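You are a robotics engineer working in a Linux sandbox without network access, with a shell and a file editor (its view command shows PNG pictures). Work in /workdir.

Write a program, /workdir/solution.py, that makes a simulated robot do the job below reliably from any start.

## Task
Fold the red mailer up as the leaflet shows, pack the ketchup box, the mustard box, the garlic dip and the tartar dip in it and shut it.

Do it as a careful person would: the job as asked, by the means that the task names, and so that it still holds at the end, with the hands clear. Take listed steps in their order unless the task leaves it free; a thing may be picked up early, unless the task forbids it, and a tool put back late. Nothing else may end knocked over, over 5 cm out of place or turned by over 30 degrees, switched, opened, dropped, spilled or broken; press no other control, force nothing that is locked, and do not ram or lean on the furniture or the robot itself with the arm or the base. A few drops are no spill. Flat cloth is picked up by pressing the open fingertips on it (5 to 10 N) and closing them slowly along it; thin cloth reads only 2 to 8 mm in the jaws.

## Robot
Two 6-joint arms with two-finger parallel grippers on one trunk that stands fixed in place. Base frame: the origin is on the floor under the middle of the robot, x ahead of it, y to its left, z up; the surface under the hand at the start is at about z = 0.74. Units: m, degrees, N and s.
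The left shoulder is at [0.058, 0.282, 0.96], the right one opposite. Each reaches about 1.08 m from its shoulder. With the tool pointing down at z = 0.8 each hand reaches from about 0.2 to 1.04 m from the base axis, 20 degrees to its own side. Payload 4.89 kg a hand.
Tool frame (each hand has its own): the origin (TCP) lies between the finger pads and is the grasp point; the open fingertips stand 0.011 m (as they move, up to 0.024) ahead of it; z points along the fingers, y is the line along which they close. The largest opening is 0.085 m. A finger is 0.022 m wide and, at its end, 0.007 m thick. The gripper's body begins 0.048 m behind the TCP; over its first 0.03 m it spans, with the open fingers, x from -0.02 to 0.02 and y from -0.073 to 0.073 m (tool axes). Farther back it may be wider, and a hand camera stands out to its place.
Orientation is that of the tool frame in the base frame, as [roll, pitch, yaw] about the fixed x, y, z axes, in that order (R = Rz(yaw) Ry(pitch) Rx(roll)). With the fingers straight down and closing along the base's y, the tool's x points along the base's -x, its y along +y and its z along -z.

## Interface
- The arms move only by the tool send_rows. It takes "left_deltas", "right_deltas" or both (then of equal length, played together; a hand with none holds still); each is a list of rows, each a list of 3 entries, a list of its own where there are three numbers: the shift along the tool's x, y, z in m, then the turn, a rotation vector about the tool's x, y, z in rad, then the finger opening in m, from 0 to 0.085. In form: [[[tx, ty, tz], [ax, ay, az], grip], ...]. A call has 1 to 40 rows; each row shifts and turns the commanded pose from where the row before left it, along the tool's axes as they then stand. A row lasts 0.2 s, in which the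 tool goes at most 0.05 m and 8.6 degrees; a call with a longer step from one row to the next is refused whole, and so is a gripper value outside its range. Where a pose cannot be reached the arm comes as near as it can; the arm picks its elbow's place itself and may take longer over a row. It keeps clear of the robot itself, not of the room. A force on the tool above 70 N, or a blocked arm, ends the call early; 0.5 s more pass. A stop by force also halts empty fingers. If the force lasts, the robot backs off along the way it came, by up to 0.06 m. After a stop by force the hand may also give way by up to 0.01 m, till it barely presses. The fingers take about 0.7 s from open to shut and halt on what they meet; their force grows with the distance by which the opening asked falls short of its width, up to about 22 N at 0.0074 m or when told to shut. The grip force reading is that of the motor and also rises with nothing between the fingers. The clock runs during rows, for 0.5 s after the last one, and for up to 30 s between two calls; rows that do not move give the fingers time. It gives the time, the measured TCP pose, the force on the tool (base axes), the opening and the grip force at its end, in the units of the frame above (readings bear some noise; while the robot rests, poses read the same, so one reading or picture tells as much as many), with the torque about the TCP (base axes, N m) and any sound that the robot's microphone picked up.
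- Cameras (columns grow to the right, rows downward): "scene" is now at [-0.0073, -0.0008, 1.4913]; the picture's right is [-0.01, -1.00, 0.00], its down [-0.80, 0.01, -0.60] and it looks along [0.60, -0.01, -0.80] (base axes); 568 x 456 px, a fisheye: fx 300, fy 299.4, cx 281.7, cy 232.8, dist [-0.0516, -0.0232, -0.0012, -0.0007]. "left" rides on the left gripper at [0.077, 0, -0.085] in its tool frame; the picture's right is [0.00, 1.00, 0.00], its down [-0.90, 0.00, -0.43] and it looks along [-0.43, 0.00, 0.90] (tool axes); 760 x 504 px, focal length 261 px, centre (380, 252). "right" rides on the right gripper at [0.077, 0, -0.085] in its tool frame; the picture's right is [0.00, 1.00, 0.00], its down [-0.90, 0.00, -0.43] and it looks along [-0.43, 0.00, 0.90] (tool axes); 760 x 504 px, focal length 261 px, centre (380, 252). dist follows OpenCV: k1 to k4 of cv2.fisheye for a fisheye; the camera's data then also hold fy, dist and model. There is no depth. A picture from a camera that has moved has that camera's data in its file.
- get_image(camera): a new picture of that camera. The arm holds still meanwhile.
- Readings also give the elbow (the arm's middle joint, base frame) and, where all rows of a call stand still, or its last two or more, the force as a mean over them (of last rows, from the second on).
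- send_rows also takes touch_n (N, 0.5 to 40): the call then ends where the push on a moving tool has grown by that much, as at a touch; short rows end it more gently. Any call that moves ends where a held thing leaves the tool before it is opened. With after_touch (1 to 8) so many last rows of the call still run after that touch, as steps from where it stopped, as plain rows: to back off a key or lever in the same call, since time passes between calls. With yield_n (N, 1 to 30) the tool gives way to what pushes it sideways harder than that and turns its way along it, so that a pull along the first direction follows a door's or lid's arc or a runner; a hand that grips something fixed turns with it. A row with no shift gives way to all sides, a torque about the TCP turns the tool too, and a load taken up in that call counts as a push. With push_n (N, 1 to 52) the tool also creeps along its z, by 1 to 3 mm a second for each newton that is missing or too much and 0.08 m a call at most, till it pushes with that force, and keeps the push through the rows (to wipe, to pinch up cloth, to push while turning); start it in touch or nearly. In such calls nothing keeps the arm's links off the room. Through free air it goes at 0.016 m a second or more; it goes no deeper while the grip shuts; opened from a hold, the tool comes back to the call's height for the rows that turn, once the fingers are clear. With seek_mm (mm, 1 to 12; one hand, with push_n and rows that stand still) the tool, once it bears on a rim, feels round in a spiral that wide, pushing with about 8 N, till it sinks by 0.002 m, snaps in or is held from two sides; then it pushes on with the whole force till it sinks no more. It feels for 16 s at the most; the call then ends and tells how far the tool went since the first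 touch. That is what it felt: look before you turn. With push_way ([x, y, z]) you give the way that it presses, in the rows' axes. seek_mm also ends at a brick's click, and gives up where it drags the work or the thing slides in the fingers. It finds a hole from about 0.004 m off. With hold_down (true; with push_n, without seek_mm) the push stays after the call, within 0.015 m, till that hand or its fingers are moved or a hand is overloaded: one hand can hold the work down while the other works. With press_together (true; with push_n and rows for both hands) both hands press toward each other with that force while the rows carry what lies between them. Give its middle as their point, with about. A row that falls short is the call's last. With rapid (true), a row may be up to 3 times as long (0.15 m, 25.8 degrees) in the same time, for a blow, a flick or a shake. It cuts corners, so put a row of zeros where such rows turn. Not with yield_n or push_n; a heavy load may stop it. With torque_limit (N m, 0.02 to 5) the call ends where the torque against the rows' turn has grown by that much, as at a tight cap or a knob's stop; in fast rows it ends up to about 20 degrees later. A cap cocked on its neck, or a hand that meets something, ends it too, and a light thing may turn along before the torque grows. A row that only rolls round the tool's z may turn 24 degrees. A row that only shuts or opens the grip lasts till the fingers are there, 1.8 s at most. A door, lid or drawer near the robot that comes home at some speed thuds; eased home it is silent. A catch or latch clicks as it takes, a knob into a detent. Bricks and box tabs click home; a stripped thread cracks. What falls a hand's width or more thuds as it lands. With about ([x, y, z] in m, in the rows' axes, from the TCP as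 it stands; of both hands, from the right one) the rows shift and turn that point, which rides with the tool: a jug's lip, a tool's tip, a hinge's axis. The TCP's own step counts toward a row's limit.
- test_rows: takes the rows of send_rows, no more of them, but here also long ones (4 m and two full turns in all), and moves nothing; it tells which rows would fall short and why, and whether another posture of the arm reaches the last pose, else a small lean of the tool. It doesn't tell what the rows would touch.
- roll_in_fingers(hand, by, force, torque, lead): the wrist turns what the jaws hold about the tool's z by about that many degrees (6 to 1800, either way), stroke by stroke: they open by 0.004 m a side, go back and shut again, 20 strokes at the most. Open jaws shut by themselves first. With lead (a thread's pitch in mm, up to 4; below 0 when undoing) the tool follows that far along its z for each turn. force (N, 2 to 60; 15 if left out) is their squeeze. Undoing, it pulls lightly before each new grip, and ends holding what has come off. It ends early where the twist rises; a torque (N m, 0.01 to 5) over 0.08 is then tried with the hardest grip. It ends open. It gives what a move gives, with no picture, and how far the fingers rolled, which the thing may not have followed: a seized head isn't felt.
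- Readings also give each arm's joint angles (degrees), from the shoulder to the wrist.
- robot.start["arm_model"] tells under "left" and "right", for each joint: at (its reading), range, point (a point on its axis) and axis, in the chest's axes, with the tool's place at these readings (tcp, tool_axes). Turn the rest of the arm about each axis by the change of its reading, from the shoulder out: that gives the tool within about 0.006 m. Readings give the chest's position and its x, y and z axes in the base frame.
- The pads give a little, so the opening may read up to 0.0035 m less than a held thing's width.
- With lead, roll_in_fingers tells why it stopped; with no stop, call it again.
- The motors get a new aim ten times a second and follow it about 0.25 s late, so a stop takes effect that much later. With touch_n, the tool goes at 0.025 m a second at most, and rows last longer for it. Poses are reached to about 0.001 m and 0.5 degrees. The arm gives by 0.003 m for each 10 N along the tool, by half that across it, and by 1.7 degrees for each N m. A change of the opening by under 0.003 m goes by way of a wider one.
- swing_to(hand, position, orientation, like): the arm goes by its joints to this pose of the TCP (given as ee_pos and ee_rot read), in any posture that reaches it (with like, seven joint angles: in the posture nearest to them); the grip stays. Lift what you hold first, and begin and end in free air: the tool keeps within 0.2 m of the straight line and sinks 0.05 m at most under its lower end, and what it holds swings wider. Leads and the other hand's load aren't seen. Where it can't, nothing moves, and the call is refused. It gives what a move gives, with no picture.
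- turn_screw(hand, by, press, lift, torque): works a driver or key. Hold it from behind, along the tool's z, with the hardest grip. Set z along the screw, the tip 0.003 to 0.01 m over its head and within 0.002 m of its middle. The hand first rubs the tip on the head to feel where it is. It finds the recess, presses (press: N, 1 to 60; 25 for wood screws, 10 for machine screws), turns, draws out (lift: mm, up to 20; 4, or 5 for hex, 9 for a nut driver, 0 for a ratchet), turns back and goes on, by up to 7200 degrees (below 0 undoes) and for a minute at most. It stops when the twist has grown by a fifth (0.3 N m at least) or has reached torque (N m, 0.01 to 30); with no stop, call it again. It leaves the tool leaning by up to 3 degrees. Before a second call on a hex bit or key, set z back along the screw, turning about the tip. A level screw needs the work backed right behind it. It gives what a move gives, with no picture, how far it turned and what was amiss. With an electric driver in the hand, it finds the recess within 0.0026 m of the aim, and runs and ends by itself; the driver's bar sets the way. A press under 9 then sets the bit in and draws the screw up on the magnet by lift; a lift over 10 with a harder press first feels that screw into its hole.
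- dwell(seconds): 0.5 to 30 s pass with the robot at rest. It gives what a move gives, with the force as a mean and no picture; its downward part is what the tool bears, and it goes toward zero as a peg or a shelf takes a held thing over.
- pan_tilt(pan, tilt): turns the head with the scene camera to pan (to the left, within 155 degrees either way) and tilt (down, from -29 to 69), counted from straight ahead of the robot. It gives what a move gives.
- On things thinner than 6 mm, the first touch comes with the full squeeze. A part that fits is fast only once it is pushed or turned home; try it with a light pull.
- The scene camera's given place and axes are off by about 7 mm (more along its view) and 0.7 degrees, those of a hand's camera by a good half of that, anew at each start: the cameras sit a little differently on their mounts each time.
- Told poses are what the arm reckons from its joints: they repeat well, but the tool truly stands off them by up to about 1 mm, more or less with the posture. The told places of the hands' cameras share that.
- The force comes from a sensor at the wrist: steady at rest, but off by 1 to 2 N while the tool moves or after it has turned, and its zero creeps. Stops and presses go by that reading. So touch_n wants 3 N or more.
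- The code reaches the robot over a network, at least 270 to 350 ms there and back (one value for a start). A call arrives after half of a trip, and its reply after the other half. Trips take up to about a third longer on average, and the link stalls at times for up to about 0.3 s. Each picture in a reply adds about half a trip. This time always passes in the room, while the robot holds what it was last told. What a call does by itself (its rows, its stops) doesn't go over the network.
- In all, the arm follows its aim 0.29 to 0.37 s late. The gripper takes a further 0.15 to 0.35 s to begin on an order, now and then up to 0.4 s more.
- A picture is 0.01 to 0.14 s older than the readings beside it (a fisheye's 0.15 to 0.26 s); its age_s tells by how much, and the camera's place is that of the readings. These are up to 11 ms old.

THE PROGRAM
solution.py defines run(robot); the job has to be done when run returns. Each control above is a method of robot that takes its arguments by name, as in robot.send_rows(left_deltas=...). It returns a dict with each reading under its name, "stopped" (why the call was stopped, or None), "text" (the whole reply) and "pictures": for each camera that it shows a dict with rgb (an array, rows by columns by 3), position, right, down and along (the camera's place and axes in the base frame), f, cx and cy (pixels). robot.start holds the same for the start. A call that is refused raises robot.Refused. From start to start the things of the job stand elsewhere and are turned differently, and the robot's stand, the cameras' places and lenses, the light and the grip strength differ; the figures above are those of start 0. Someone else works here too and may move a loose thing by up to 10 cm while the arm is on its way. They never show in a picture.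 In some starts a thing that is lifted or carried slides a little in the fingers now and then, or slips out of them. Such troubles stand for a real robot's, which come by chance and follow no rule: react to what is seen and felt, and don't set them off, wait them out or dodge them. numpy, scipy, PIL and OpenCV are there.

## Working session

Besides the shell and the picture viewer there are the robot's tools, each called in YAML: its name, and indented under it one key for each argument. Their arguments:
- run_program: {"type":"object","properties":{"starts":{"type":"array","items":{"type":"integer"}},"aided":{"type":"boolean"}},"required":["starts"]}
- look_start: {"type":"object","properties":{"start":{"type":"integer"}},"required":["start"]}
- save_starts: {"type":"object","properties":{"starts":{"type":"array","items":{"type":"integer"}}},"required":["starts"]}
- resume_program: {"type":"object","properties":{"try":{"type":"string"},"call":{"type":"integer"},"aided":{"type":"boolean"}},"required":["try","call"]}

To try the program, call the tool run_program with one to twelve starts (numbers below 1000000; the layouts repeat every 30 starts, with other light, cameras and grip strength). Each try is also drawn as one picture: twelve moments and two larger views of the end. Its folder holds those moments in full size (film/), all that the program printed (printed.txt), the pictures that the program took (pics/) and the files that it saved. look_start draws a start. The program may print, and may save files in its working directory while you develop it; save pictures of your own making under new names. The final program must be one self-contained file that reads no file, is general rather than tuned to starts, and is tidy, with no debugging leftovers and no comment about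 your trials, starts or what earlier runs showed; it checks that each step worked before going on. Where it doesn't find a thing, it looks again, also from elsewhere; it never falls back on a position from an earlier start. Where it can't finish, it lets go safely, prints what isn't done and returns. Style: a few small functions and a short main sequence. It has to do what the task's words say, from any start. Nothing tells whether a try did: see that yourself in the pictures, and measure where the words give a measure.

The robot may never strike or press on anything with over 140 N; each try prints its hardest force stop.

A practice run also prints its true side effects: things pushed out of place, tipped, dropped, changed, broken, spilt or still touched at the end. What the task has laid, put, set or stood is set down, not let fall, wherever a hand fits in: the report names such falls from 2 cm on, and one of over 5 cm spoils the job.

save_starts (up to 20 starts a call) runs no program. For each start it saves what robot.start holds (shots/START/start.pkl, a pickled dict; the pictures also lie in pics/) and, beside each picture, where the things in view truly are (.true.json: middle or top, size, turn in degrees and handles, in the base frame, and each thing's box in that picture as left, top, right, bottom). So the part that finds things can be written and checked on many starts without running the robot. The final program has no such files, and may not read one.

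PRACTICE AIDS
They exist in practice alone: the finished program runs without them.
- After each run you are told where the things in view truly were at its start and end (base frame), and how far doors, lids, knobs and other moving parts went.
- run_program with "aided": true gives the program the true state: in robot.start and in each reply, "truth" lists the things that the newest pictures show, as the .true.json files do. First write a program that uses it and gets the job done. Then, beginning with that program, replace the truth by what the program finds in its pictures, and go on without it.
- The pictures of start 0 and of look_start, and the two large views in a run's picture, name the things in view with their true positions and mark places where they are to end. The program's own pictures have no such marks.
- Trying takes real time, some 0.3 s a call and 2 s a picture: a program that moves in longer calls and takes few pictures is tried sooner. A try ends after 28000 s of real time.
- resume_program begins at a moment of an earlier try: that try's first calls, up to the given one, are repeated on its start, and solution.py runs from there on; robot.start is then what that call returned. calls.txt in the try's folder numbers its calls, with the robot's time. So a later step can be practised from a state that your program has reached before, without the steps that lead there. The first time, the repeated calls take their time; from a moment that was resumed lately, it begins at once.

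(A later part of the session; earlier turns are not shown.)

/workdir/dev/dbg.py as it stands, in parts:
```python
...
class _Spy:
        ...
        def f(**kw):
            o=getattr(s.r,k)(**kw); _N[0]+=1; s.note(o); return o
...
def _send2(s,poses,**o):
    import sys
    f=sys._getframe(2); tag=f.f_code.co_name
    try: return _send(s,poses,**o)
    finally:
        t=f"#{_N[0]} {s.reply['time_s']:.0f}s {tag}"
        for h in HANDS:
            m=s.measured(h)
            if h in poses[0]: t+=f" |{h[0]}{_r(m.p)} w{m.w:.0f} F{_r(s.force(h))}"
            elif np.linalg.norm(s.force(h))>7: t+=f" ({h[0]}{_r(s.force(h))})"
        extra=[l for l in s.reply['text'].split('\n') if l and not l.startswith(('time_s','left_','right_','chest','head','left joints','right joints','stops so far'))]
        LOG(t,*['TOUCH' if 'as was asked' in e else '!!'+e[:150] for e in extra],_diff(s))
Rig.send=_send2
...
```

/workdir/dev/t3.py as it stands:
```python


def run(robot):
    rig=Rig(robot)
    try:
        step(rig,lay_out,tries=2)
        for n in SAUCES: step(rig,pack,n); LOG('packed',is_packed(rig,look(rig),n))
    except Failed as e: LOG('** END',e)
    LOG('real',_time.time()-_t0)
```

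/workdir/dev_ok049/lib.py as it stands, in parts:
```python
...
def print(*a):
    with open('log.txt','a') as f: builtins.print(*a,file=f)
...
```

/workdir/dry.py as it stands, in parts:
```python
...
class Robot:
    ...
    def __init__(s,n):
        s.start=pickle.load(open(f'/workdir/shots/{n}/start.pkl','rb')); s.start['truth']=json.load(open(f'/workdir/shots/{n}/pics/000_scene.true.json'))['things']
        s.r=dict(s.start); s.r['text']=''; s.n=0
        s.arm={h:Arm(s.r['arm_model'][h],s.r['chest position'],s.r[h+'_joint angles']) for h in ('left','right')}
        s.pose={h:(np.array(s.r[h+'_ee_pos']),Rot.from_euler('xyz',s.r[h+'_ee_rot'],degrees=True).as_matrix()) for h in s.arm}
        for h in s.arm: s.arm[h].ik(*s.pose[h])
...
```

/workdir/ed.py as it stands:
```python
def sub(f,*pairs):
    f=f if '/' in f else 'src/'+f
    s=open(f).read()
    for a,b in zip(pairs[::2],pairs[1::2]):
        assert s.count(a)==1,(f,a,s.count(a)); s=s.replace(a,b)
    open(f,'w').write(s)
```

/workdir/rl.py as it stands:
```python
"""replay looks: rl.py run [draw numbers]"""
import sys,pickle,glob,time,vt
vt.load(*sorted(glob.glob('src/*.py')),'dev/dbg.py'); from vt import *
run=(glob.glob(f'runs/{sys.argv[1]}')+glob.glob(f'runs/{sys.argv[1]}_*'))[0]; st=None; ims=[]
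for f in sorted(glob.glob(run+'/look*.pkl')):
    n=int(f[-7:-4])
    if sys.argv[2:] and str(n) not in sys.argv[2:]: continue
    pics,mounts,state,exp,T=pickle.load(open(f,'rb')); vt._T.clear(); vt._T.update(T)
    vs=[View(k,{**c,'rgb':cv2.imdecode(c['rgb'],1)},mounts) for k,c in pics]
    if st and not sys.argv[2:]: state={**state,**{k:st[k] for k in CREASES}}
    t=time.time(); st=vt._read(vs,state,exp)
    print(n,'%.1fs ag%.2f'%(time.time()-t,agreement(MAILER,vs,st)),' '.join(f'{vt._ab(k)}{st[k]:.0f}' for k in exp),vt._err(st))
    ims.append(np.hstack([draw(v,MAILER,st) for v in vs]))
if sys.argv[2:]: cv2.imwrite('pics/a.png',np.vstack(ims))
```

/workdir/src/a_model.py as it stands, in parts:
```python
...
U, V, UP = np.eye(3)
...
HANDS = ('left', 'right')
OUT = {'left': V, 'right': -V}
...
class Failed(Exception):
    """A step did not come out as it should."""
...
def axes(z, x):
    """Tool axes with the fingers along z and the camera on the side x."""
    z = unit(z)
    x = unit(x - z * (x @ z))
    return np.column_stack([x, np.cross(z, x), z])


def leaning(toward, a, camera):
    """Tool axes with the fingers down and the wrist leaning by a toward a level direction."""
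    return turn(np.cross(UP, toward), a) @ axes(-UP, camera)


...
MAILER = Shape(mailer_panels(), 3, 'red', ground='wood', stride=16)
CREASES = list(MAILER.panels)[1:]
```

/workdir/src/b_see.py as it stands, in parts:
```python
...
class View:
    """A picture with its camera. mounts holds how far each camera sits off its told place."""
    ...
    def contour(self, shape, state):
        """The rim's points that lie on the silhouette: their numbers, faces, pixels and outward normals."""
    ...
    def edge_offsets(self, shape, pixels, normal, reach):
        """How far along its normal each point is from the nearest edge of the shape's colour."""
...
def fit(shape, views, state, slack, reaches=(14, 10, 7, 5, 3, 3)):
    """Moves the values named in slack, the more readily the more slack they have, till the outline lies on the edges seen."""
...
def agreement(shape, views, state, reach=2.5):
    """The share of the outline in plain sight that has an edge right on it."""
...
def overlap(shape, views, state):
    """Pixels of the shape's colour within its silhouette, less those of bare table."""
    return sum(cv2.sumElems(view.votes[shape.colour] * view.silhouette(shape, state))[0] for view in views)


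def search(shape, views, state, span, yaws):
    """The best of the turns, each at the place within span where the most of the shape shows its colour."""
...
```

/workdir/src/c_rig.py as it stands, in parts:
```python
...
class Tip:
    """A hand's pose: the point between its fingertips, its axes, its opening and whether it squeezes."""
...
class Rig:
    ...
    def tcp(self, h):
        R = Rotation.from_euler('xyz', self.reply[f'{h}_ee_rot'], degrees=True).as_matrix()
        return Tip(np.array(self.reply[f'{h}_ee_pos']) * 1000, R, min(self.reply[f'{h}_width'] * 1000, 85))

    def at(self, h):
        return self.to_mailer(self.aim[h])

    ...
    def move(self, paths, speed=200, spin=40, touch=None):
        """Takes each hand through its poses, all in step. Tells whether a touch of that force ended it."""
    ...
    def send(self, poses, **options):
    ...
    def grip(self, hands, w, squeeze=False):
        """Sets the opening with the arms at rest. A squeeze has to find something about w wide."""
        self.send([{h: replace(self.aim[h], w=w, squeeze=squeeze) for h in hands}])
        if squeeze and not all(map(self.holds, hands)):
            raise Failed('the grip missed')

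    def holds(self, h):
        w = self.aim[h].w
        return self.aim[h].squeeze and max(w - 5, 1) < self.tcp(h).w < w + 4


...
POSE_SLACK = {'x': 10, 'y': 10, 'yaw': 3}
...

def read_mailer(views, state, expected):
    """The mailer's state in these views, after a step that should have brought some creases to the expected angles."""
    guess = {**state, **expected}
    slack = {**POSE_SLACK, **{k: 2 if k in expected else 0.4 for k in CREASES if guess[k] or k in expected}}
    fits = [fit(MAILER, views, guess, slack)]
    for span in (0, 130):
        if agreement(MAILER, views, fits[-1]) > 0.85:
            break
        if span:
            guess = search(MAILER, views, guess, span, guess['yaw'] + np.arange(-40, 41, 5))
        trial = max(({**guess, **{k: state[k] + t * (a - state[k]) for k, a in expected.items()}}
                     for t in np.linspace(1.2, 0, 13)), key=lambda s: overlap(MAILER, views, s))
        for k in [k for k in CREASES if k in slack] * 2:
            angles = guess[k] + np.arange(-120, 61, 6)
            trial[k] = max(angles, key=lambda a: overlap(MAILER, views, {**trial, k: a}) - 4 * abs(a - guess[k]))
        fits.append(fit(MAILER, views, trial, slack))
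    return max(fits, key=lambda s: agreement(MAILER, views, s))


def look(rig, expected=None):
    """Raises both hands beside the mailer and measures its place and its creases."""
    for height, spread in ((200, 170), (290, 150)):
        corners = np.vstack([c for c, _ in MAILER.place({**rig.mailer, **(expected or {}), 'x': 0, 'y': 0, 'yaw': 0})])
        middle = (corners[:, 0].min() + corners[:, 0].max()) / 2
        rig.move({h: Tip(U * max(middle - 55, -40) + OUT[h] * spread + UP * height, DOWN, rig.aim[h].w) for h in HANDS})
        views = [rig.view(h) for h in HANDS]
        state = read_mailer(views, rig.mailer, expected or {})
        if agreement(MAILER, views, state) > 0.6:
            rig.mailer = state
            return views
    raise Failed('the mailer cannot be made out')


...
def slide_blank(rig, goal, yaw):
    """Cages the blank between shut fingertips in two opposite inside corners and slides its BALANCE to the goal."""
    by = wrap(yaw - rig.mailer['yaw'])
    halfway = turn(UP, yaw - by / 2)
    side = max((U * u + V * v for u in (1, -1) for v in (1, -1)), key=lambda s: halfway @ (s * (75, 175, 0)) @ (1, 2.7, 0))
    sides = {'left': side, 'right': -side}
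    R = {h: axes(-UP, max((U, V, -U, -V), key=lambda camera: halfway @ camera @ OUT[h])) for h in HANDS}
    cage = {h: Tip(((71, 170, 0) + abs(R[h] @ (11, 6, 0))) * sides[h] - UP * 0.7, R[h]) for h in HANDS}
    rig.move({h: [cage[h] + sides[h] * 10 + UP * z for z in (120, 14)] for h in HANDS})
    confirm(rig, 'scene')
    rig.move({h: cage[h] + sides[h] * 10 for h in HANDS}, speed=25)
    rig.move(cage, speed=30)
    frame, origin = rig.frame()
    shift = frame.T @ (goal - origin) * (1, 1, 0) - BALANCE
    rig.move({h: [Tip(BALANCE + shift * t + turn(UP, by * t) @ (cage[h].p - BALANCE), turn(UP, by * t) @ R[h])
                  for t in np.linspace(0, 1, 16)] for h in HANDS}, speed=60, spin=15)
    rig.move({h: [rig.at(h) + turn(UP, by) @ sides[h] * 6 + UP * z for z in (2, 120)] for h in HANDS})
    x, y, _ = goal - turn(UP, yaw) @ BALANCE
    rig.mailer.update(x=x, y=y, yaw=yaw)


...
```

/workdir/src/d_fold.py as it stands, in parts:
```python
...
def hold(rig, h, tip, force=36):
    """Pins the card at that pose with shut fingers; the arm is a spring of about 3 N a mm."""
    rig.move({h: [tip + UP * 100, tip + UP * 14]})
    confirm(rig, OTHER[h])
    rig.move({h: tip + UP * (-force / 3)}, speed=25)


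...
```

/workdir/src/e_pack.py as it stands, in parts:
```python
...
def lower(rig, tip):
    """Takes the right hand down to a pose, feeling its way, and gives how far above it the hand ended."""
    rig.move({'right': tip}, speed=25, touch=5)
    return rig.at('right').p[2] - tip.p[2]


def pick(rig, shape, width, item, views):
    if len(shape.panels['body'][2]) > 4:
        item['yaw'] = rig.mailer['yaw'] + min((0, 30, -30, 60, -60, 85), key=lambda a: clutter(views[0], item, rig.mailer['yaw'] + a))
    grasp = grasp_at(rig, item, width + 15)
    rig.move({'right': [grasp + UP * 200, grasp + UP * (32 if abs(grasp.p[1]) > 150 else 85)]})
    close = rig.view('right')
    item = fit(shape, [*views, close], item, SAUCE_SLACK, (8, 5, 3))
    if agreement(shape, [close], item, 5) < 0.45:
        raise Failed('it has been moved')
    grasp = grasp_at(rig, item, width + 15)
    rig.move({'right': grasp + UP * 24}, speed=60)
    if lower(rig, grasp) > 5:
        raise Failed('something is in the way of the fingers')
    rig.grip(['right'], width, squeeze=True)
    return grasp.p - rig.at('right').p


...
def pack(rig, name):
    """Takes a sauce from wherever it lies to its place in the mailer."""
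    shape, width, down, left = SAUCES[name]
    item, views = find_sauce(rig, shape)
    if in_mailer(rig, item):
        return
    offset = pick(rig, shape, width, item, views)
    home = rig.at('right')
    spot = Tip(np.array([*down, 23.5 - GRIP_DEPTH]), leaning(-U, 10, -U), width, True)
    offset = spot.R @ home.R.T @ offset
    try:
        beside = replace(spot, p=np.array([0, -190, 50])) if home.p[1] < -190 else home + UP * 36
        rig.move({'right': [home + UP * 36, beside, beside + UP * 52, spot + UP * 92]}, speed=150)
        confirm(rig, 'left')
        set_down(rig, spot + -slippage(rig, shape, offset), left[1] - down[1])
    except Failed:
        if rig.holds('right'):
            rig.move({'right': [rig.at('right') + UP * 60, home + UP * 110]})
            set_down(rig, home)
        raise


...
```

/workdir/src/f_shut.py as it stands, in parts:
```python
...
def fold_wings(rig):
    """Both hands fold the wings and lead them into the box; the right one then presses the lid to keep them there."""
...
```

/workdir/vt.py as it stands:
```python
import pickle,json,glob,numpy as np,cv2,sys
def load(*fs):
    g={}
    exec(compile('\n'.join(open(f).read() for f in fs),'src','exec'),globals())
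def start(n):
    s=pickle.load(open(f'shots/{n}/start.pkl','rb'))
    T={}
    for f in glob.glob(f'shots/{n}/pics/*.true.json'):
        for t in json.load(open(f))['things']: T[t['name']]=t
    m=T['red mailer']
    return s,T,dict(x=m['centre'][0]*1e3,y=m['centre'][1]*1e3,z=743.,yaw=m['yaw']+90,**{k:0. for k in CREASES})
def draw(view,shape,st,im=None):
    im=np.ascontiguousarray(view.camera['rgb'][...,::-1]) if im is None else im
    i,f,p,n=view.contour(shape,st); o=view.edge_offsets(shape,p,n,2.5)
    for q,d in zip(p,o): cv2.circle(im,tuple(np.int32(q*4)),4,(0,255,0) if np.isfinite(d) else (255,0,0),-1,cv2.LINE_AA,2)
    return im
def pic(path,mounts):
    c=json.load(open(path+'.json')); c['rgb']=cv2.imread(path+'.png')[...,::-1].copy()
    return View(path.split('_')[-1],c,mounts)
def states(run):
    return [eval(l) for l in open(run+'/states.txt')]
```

```bash
cd /workdir
python3 - <<'E'
import json,glob
for t in json.load(open('shots/8/pics/000_scene.true.json'))['things']:
    if 'tray' in t['name']: print(t)
E
cat > cal.py <<'E'
import sys; sys.path.insert(0,'/workdir')
import vt,glob; vt.load(*sorted(glob.glob('src/*.py'))); from vt import *
def project(self, points, state=None):
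        mount = np.array([(state or {}).get((self.name, i), self.mounts.get((self.name, i), 0.0)) for i in range(10)])
        seen = ((points - self.centre) @ self.axes - mount[:3]) @ cv2.Rodrigues(np.radians(mount[3:6]))[0]
        c = self.camera
        flat = seen[..., :2] / np.maximum(seen[..., 2:], 10)
        r = np.linalg.norm(flat, axis=-1, keepdims=True) + 1e-9
        if 'dist' in c:
            flat *= np.arctan(r) * np.polyval([*c['dist'][::-1], 1], np.arctan(r) ** 2) / r
        return flat * (1+mount[6]/100+mount[7]/100*np.minimum(r,2)**2)*(c['f'], c.get('fy', c['f'])) + (c['cx'], c['cy'])+mount[8:]
View.project=project
for run in sys.argv[1:]:
    S=states(run); fs=[f[:-4] for f in sorted(glob.glob(run+'/pics/*.png'))]; nm=''.join(f.split('_')[-1][0] for f in fs); i=nm.rfind('lrlrlrs')
    if i<0: continue
    s=[s for s in S if abs(s[1]['yaw'])<4][-1 if len(S)<3 else 0]; s=[x for x in S if x[0]>=s[0] and x[0]>10][0]
    vs=[pic(f,{}) for f in fs[i:i+7]]; m=s[3]['red mailer']; print(run)
    for nm,sz in (('base',(4,4,5,.4,.4,.4)),('f',(4,4,5,.4,.4,.4,2)),('fk',(4,4,5,.4,.4,.4,2,1)),('fkc',(4,4,5,.4,.4,.4,2,1,3,3))):
      for half in (1.5,0.05):
        MAILER.half=half
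        st=fit(MAILER,vs,{**s[1],'z':743},{**POSE_SLACK,**{(c,i):z*(2 if c=='scene' else 1) for c in ('left','right','scene') for i,z in enumerate(sz)}},(20,14,10,7,5,3,2,2))
        o=np.concatenate([v.edge_offsets(MAILER,*v.contour(MAILER,st)[2:],2) for v in vs[:6]]); o=o[np.isfinite(o)]
        print('  ',nm,half,np.round([st['x']-m['centre'][0]*1e3,st['y']-m['centre'][1]*1e3],1),len(o),'rms %.2f mean %.2f'%(o.std(),o.mean()),*[np.round([st[c,i] for i in range(len(sz))],1).tolist() for c in HANDS])
E
python3 cal.py runs/053_start9 runs/055_start5 runs/055_start8
```

```text
{'name': 'sampler tray', 'centre': [0.503, -0.202, 0.748], 'size': [0.18, 0.26, 0.017], 'yaw': 96.0, 'tilt': 0, 'foot_top_z': [0.74, 0.757], 'box': [352, 187, 418, 266]}
runs/053_start9
   base 1.5 [2.3 1.3] 1241 rms 0.59 mean -0.03 [1.7, 2.0, 0.2, -0.2, -0.1, -0.2] [-4.3, 0.9, 1.2, 0.3, 0.7, -0.1]
   base 0.05 [2.2 1.3] 1262 rms 0.63 mean 0.05 [1.5, 2.3, 0.1, -0.2, -0.1, -0.1] [-4.2, 1.2, 1.0, 0.4, 0.7, -0.1]
   f 1.5 [2.3 1.3] 1240 rms 0.59 mean -0.03 [1.7, 1.9, 0.1, -0.2, -0.1, -0.2, 0.1] [-4.3, 0.9, 1.1, 0.3, 0.7, -0.1, 0.0]
   f 0.05 [2.2 1.3] 1259 rms 0.63 mean 0.05 [1.5, 2.0, -0.7, -0.2, -0.1, -0.1, 0.3] [-4.2, 1.1, 0.5, 0.3, 0.7, -0.1, 0.2]
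   fk 1.5 [2.3 1.3] 1236 rms 0.58 mean -0.02 [2.0, 1.9, -0.4, -0.2, -0.1, -0.2, 0.2, 0.1] [-4.7, 0.9, 0.6, 0.3, 0.7, -0.1, 0.2, 0.1]
   fk 0.05 [2.2 1.3] 1249 rms 0.61 mean 0.07 [2.0, 2.0, -1.5, -0.2, -0.1, -0.1, 0.5, 0.1] [-4.8, 1.0, -0.3, 0.3, 0.8, -0.1, 0.4, 0.1]
   fkc 1.5 [2.3 1.3] 1243 rms 0.59 mean -0.03 [1.7, 1.9, 0.5, -0.1, -0.2, -0.2, -0.1, 0.1, -0.5, -0.4] [-4.9, 1.1, -0.7, 0.2, 0.7, -0.1, 0.6, 0.0, -0.3, 0.8]
   fkc 0.05 [2.2 1.3] 1249 rms 0.61 mean 0.06 [1.3, 2.1, -0.0, -0.1, -0.2, -0.1, 0.0, 0.2, -1.0, -0.8] [-4.6, 1.2, -1.2, 0.2, 0.7, -0.1, 0.7, 0.1, 0.2, 0.6]
runs/055_start5
   base 1.5 [2.1 1.5] 1401 rms 0.65 mean -0.06 [2.9, -3.3, -4.9, -0.0, -0.1, 0.2] [2.6, 2.4, -7.8, 0.0, 0.0, 0.1]
   base 0.05 [1.9 1.5] 1415 rms 0.71 mean 0.03 [2.7, -2.5, -5.1, 0.1, -0.1, 0.2] [2.6, 2.7, -7.8, 0.1, 0.1, 0.0]
   f 1.5 [2.1 1.5] 1396 rms 0.65 mean -0.05 [2.9, -3.4, -5.5, -0.0, -0.1, 0.2, 0.2] [2.6, 2.2, -8.9, -0.0, 0.0, 0.1, 0.4]
   f 0.05 [1.9 1.4] 1410 rms 0.71 mean 0.03 [2.6, -3.0, -7.1, -0.0, -0.1, 0.2, 0.7] [2.7, 2.3, -9.8, -0.0, 0.1, 0.0, 0.6]
   fk 1.5 [1.9 1.4] 1406 rms 0.62 mean -0.02 [3.0, -3.2, -6.2, -0.0, -0.2, 0.2, 0.3, 0.1] [2.2, 2.6, -9.9, 0.1, 0.1, 0.1, 0.4, 0.3]
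   fk 0.05 [1.6 1.3] 1405 rms 0.68 mean 0.08 [3.1, -2.7, -8.2, 0.0, -0.2, 0.3, 0.8, 0.2] [2.3, 2.9, -10.8, 0.1, 0.1, -0.0, 0.6, 0.4]
   fkc 1.5 [1.9 1.4] 1402 rms 0.62 mean -0.03 [2.1, -3.4, -4.0, 0.2, -0.2, 0.3, -0.4, 0.2, -1.0, -1.0] [1.9, 2.1, -6.8, 0.3, 0.1, 0.1, -0.5, 0.3, -0.4, -1.6]
   fkc 0.05 [1.7 1.4] 1407 rms 0.67 mean 0.08 [1.7, -2.8, -5.1, 0.3, -0.2, 0.3, -0.2, 0.3, -1.4, -1.3] [2.2, 2.5, -7.4, 0.4, 0.1, 0.0, -0.4, 0.4, -0.2, -1.8]
runs/055_start8
   base 1.5 [ 0.1 -1.5] 1360 rms 0.55 mean 0.01 [0.1, -2.4, -11.2, 0.4, 0.5, -0.4] [-2.1, 3.0, 1.3, -0.2, -0.1, -0.2]
   base 0.05 [ 0.  -1.4] 1371 rms 0.63 mean 0.08 [-0.0, -2.0, -11.2, 0.5, 0.5, -0.3] [-2.1, 3.0, 1.3, -0.2, -0.1, -0.2]
   f 1.5 [ 0.1 -1.5] 1363 rms 0.55 mean 0.02 [0.1, -2.3, -11.0, 0.4, 0.4, -0.4, -0.1] [-1.9, 2.2, -1.5, -0.3, -0.1, -0.2, 0.9]
   f 0.05 [ 0.  -1.5] 1377 rms 0.62 mean 0.08 [-0.0, -2.1, -11.7, 0.4, 0.5, -0.3, 0.2] [-1.8, 2.4, -1.8, -0.3, -0.1, -0.2, 1.0]
   fk 1.5 [ 0.  -1.6] 1363 rms 0.55 mean 0.03 [0.2, -2.2, -11.1, 0.5, 0.4, -0.4, -0.1, 0.1] [-2.0, 2.5, -2.1, -0.3, -0.1, -0.2, 0.9, 0.2]
   fk 0.05 [-0.  -1.5] 1371 rms 0.61 mean 0.11 [0.2, -1.9, -11.7, 0.5, 0.4, -0.3, 0.1, 0.1] [-2.0, 2.7, -2.3, -0.3, -0.1, -0.2, 1.0, 0.2]
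   fkc 1.5 [ 0.1 -1.6] 1368 rms 0.54 mean 0.04 [-0.7, -2.1, -9.2, 0.6, 0.4, -0.3, -0.7, 0.1, -0.9, -0.6] [-1.5, 2.4, 0.4, -0.1, -0.1, -0.2, 0.2, 0.2, 0.6, -1.1]
   fkc 0.05 [-0.  -1.5] 1379 rms 0.60 mean 0.11 [-0.8, -1.8, -9.7, 0.6, 0.4, -0.3, -0.6, 0.2, -1.1, -0.7] [-1.3, 2.6, 0.2, -0.0, -0.1, -0.2, 0.3, 0.2, 0.7, -1.1]
```

```bash
cd /workdir && python3 - <<'E'
from ed import sub
s=open('src/c_rig.py').read()
a=s.index('def read_mailer'); b=s.index('def look(')
s=s[:a]+'''def sweep(views, state, before, expected):
    """Each crease's likeliest angle between what it was and what is expected. One that hardly shows stays as expected."""
    def merit(trial):
        return overlap(MAILER, views, trial) - 5 * sum(abs(trial[k] - a) for k, a in expected.items())

    for moving in [list(expected)] + [[k] for k in expected]:
        state = max(({**state, **{k: before[k] + t * (expected[k] - before[k]) for k in moving}}
                     for t in np.linspace(0, 1.1, 12)), key=merit)
    return state


def read_mailer(views, before, expected):
    """The mailer's state in these views, after a step that should have brought some creases to the expected angles."""
    slack = {**POSE_SLACK, **{k: 2 if k in expected else 0.4 for k in CREASES if before[k] or k in expected}}

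    def settle(guess):
        return fit(MAILER, views, sweep(views, fit(MAILER, views, guess, slack), before, expected), slack)

    fits = [settle({**before, **expected})]
    if agreement(MAILER, views, fits[0]) < 0.7:
        fits += [settle(search(MAILER, views, guess, 130, guess['yaw'] + np.arange(-40, 41, 5)))
                 for guess in (before, {**before, **expected})]
    return max(fits, key=lambda s: agreement(MAILER, views, s))


'''+s[b:]
open('src/c_rig.py','w').write(s)
sub('c_rig.py',"R = {h: axes(-UP, max((U, V, -U, -V), key=lambda camera: halfway @ camera @ OUT[h])) for h in HANDS}",
"R = {h: leaning(-sides[h], 3, -sides[h] * V) for h in HANDS}",
"Tip(((71, 170, 0) + abs(R[h] @ (11, 6, 0))) * sides[h] - UP * 0.7, R[h])","Tip(sides[h] * (77, 181, 0) - UP * 0.2, R[h])")
sub('e_pack.py','''    if lower(rig, grasp) > 5:
        raise Failed('something is in the way of the fingers')
    rig.grip(['right'], width, squeeze=True)
    return grasp.p - rig.at('right').p
''','''    short = lower(rig, grasp)
    if short > 7:
        raise Failed('something is in the way of the fingers')
    # A grip that reads too wide has caught the tray's rim as well, and is taken again higher up.
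    for rise in (0, 3, 6, 8)[short > 0.1:]:
        rig.move({'right': grasp + UP * rise}, speed=25)
        rig.grip(['right'], width, squeeze=True)
        if rig.at('right').w < width + 1.5:
            return grasp.p - rig.at('right').p
        rig.grip(['right'], grasp.w)
    raise Failed('the jaws catch something else with it')
''',"np.array([0, -190, 50])) if home.p[1] < -190 else home + UP * 36","np.array([0, -190, 62])) if home.p[1] < -190 else home + UP * 48",
"[home + UP * 36, beside, beside + UP * 52, spot + UP * 92]}, speed=150","[home + UP * 48, beside, beside + UP * 40, spot + UP * 92]}, speed=120",
"leaning(-U, 10, -U), width, True)","leaning(-U, 10, -U), home.w, True)")
sub('e_pack.py',"[short > 0.1:]","[int(short > 0.1):]")
sub('c_rig.py','''        """Sets the opening with the arms at rest. A squeeze has to find something about w wide."""
        self.send([{h: replace(self.aim[h], w=w, squeeze=squeeze) for h in hands}])
        if squeeze and not all(map(self.holds, hands)):
            raise Failed('the grip missed')

    def holds(self, h):
        w = self.aim[h].w
        return self.aim[h].squeeze and max(w - 5, 1) < self.tcp(h).w < w + 4
''','''        """Sets the opening with the arms at rest. A squeeze has to find something to hold."""
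        self.send([{h: replace(self.aim[h], w=w, squeeze=squeeze) for h in hands}])
        for h in hands if squeeze else ():
            if not self.holds(h):
                raise Failed('the grip missed')
            self.aim[h].w = self.tcp(h).w

    def holds(self, h):
        return self.aim[h].squeeze and self.tcp(h).w > self.aim[h].w / 3
''')
sub('../dev/dbg.py',"'!!'+e[:150]","'!!'+e.split('; the comm')[0].split('(the read')[0].replace('approached as far as the arm can','')[:150]")
E
python3 rl.py 053_start9; ./mk.sh dev/dbg.py dev/t3.py
```

```text
46 0.3s ag0.94 TF53 err[1.3,1.4,-0.1] TF+6
66 0.5s ag0.92 BW77 L-14 TF38 LBE-23 RBE-23 err[1.4,0.5,0.0] 
82 0.4s ag0.92 FW44 err[0.8,1.1,0.5] 
96 0.6s ag0.86 FW87 LFE-37 RFE-38 err[0.2,0.8,0.3] FW+4 L+3
112 0.5s ag0.79 LFE84 LBE86 err[1.5,1.0,0.3] FW+5 LBE+3
128 0.5s ag0.76 RFE84 RBE82 err[0.1,0.4,-0.4] FW+3 BW+14 LBE+3
140 0.5s ag0.72 RFE84 RBE81 err[0.4,0.6,-0.5] FW+3 BW+13 L+3 LBE+3 RFE-3
156 0.5s ag0.70 LIW35 err[0.4,0.2,0.5] BW+13 L+3 LBE+3 RFE-3
168 1.8s ag0.63 LOW42 LIW29 err[0.6,-0.1,-0.4] BW+12 L+3 LBE+3 LOW+6 LIW-8 RFE-3
193 0.7s ag0.90 LOW90 LWT80 LIW100 FW88 BW84 err[0.7,1.2,0.5] FW+3 L+3 LFE-6 LBE-4 LWT-3 LIW+4 RFE-3
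208 0.5s ag0.85 RIW34 err[1.5,1.0,0.3] FW+3 L+3 LFE-5 LBE-5 LWT-3 LIW+4 RFE-3 ROW-5
220 0.6s ag0.84 ROW37 RIW38 err[0.8,1.0,0.3] FW+3 L+3 LFE-5 LBE-5 LWT-3 LIW+4 RFE-3 RBE-3
244 0.7s ag0.85 ROW89 RWT80 RIW100 FW89 BW84 err[1.0,1.3,-0.0] FW+3 L+3 LFE-5 LBE-5 LWT-3 LIW+4 RFE-5 RBE-9
266 0.5s ag0.84  err[1.3,1.4,-0.0] FW+4 L+3 LFE-5 LBE-5 LWT-3 LIW+4 RFE-5 RBE-9
287 0.5s ag0.87  err[1.5,1.6,0.0] FW+4 L+3 LFE-5 LBE-5 LWT-3 LIW+4 RFE-5 RBE-8
318 0.5s ag0.88  err[1.4,1.9,0.0] FW+4 L+3 LFE-5 LBE-5 LWT-3 LIW+4 RFE-5 RBE-8
339 0.5s ag0.86  err[1.4,1.6,0.0] FW+4 L+3 LFE-5 LBE-5 LWT-3 LIW+4 RFE-5 RBE-7
358 2.4s ag0.97 L59 BW85 LLW87 RLW88 err[-0.6,0.6,0.3] FW+4 LFE-4 LBE-5 LWT-3 LIW+4 RFE-5 RBE-7
01:06:17Traceback (most recent call last):
  File "<stdin>", line 71, in <module>
  File "/workdir/ed.py", line 3, in sub
    s=open(f).read()
      ~~~~^^^
FileNotFoundError: [Errno 2] No such file or directory: '../dev/dbg.py'
```

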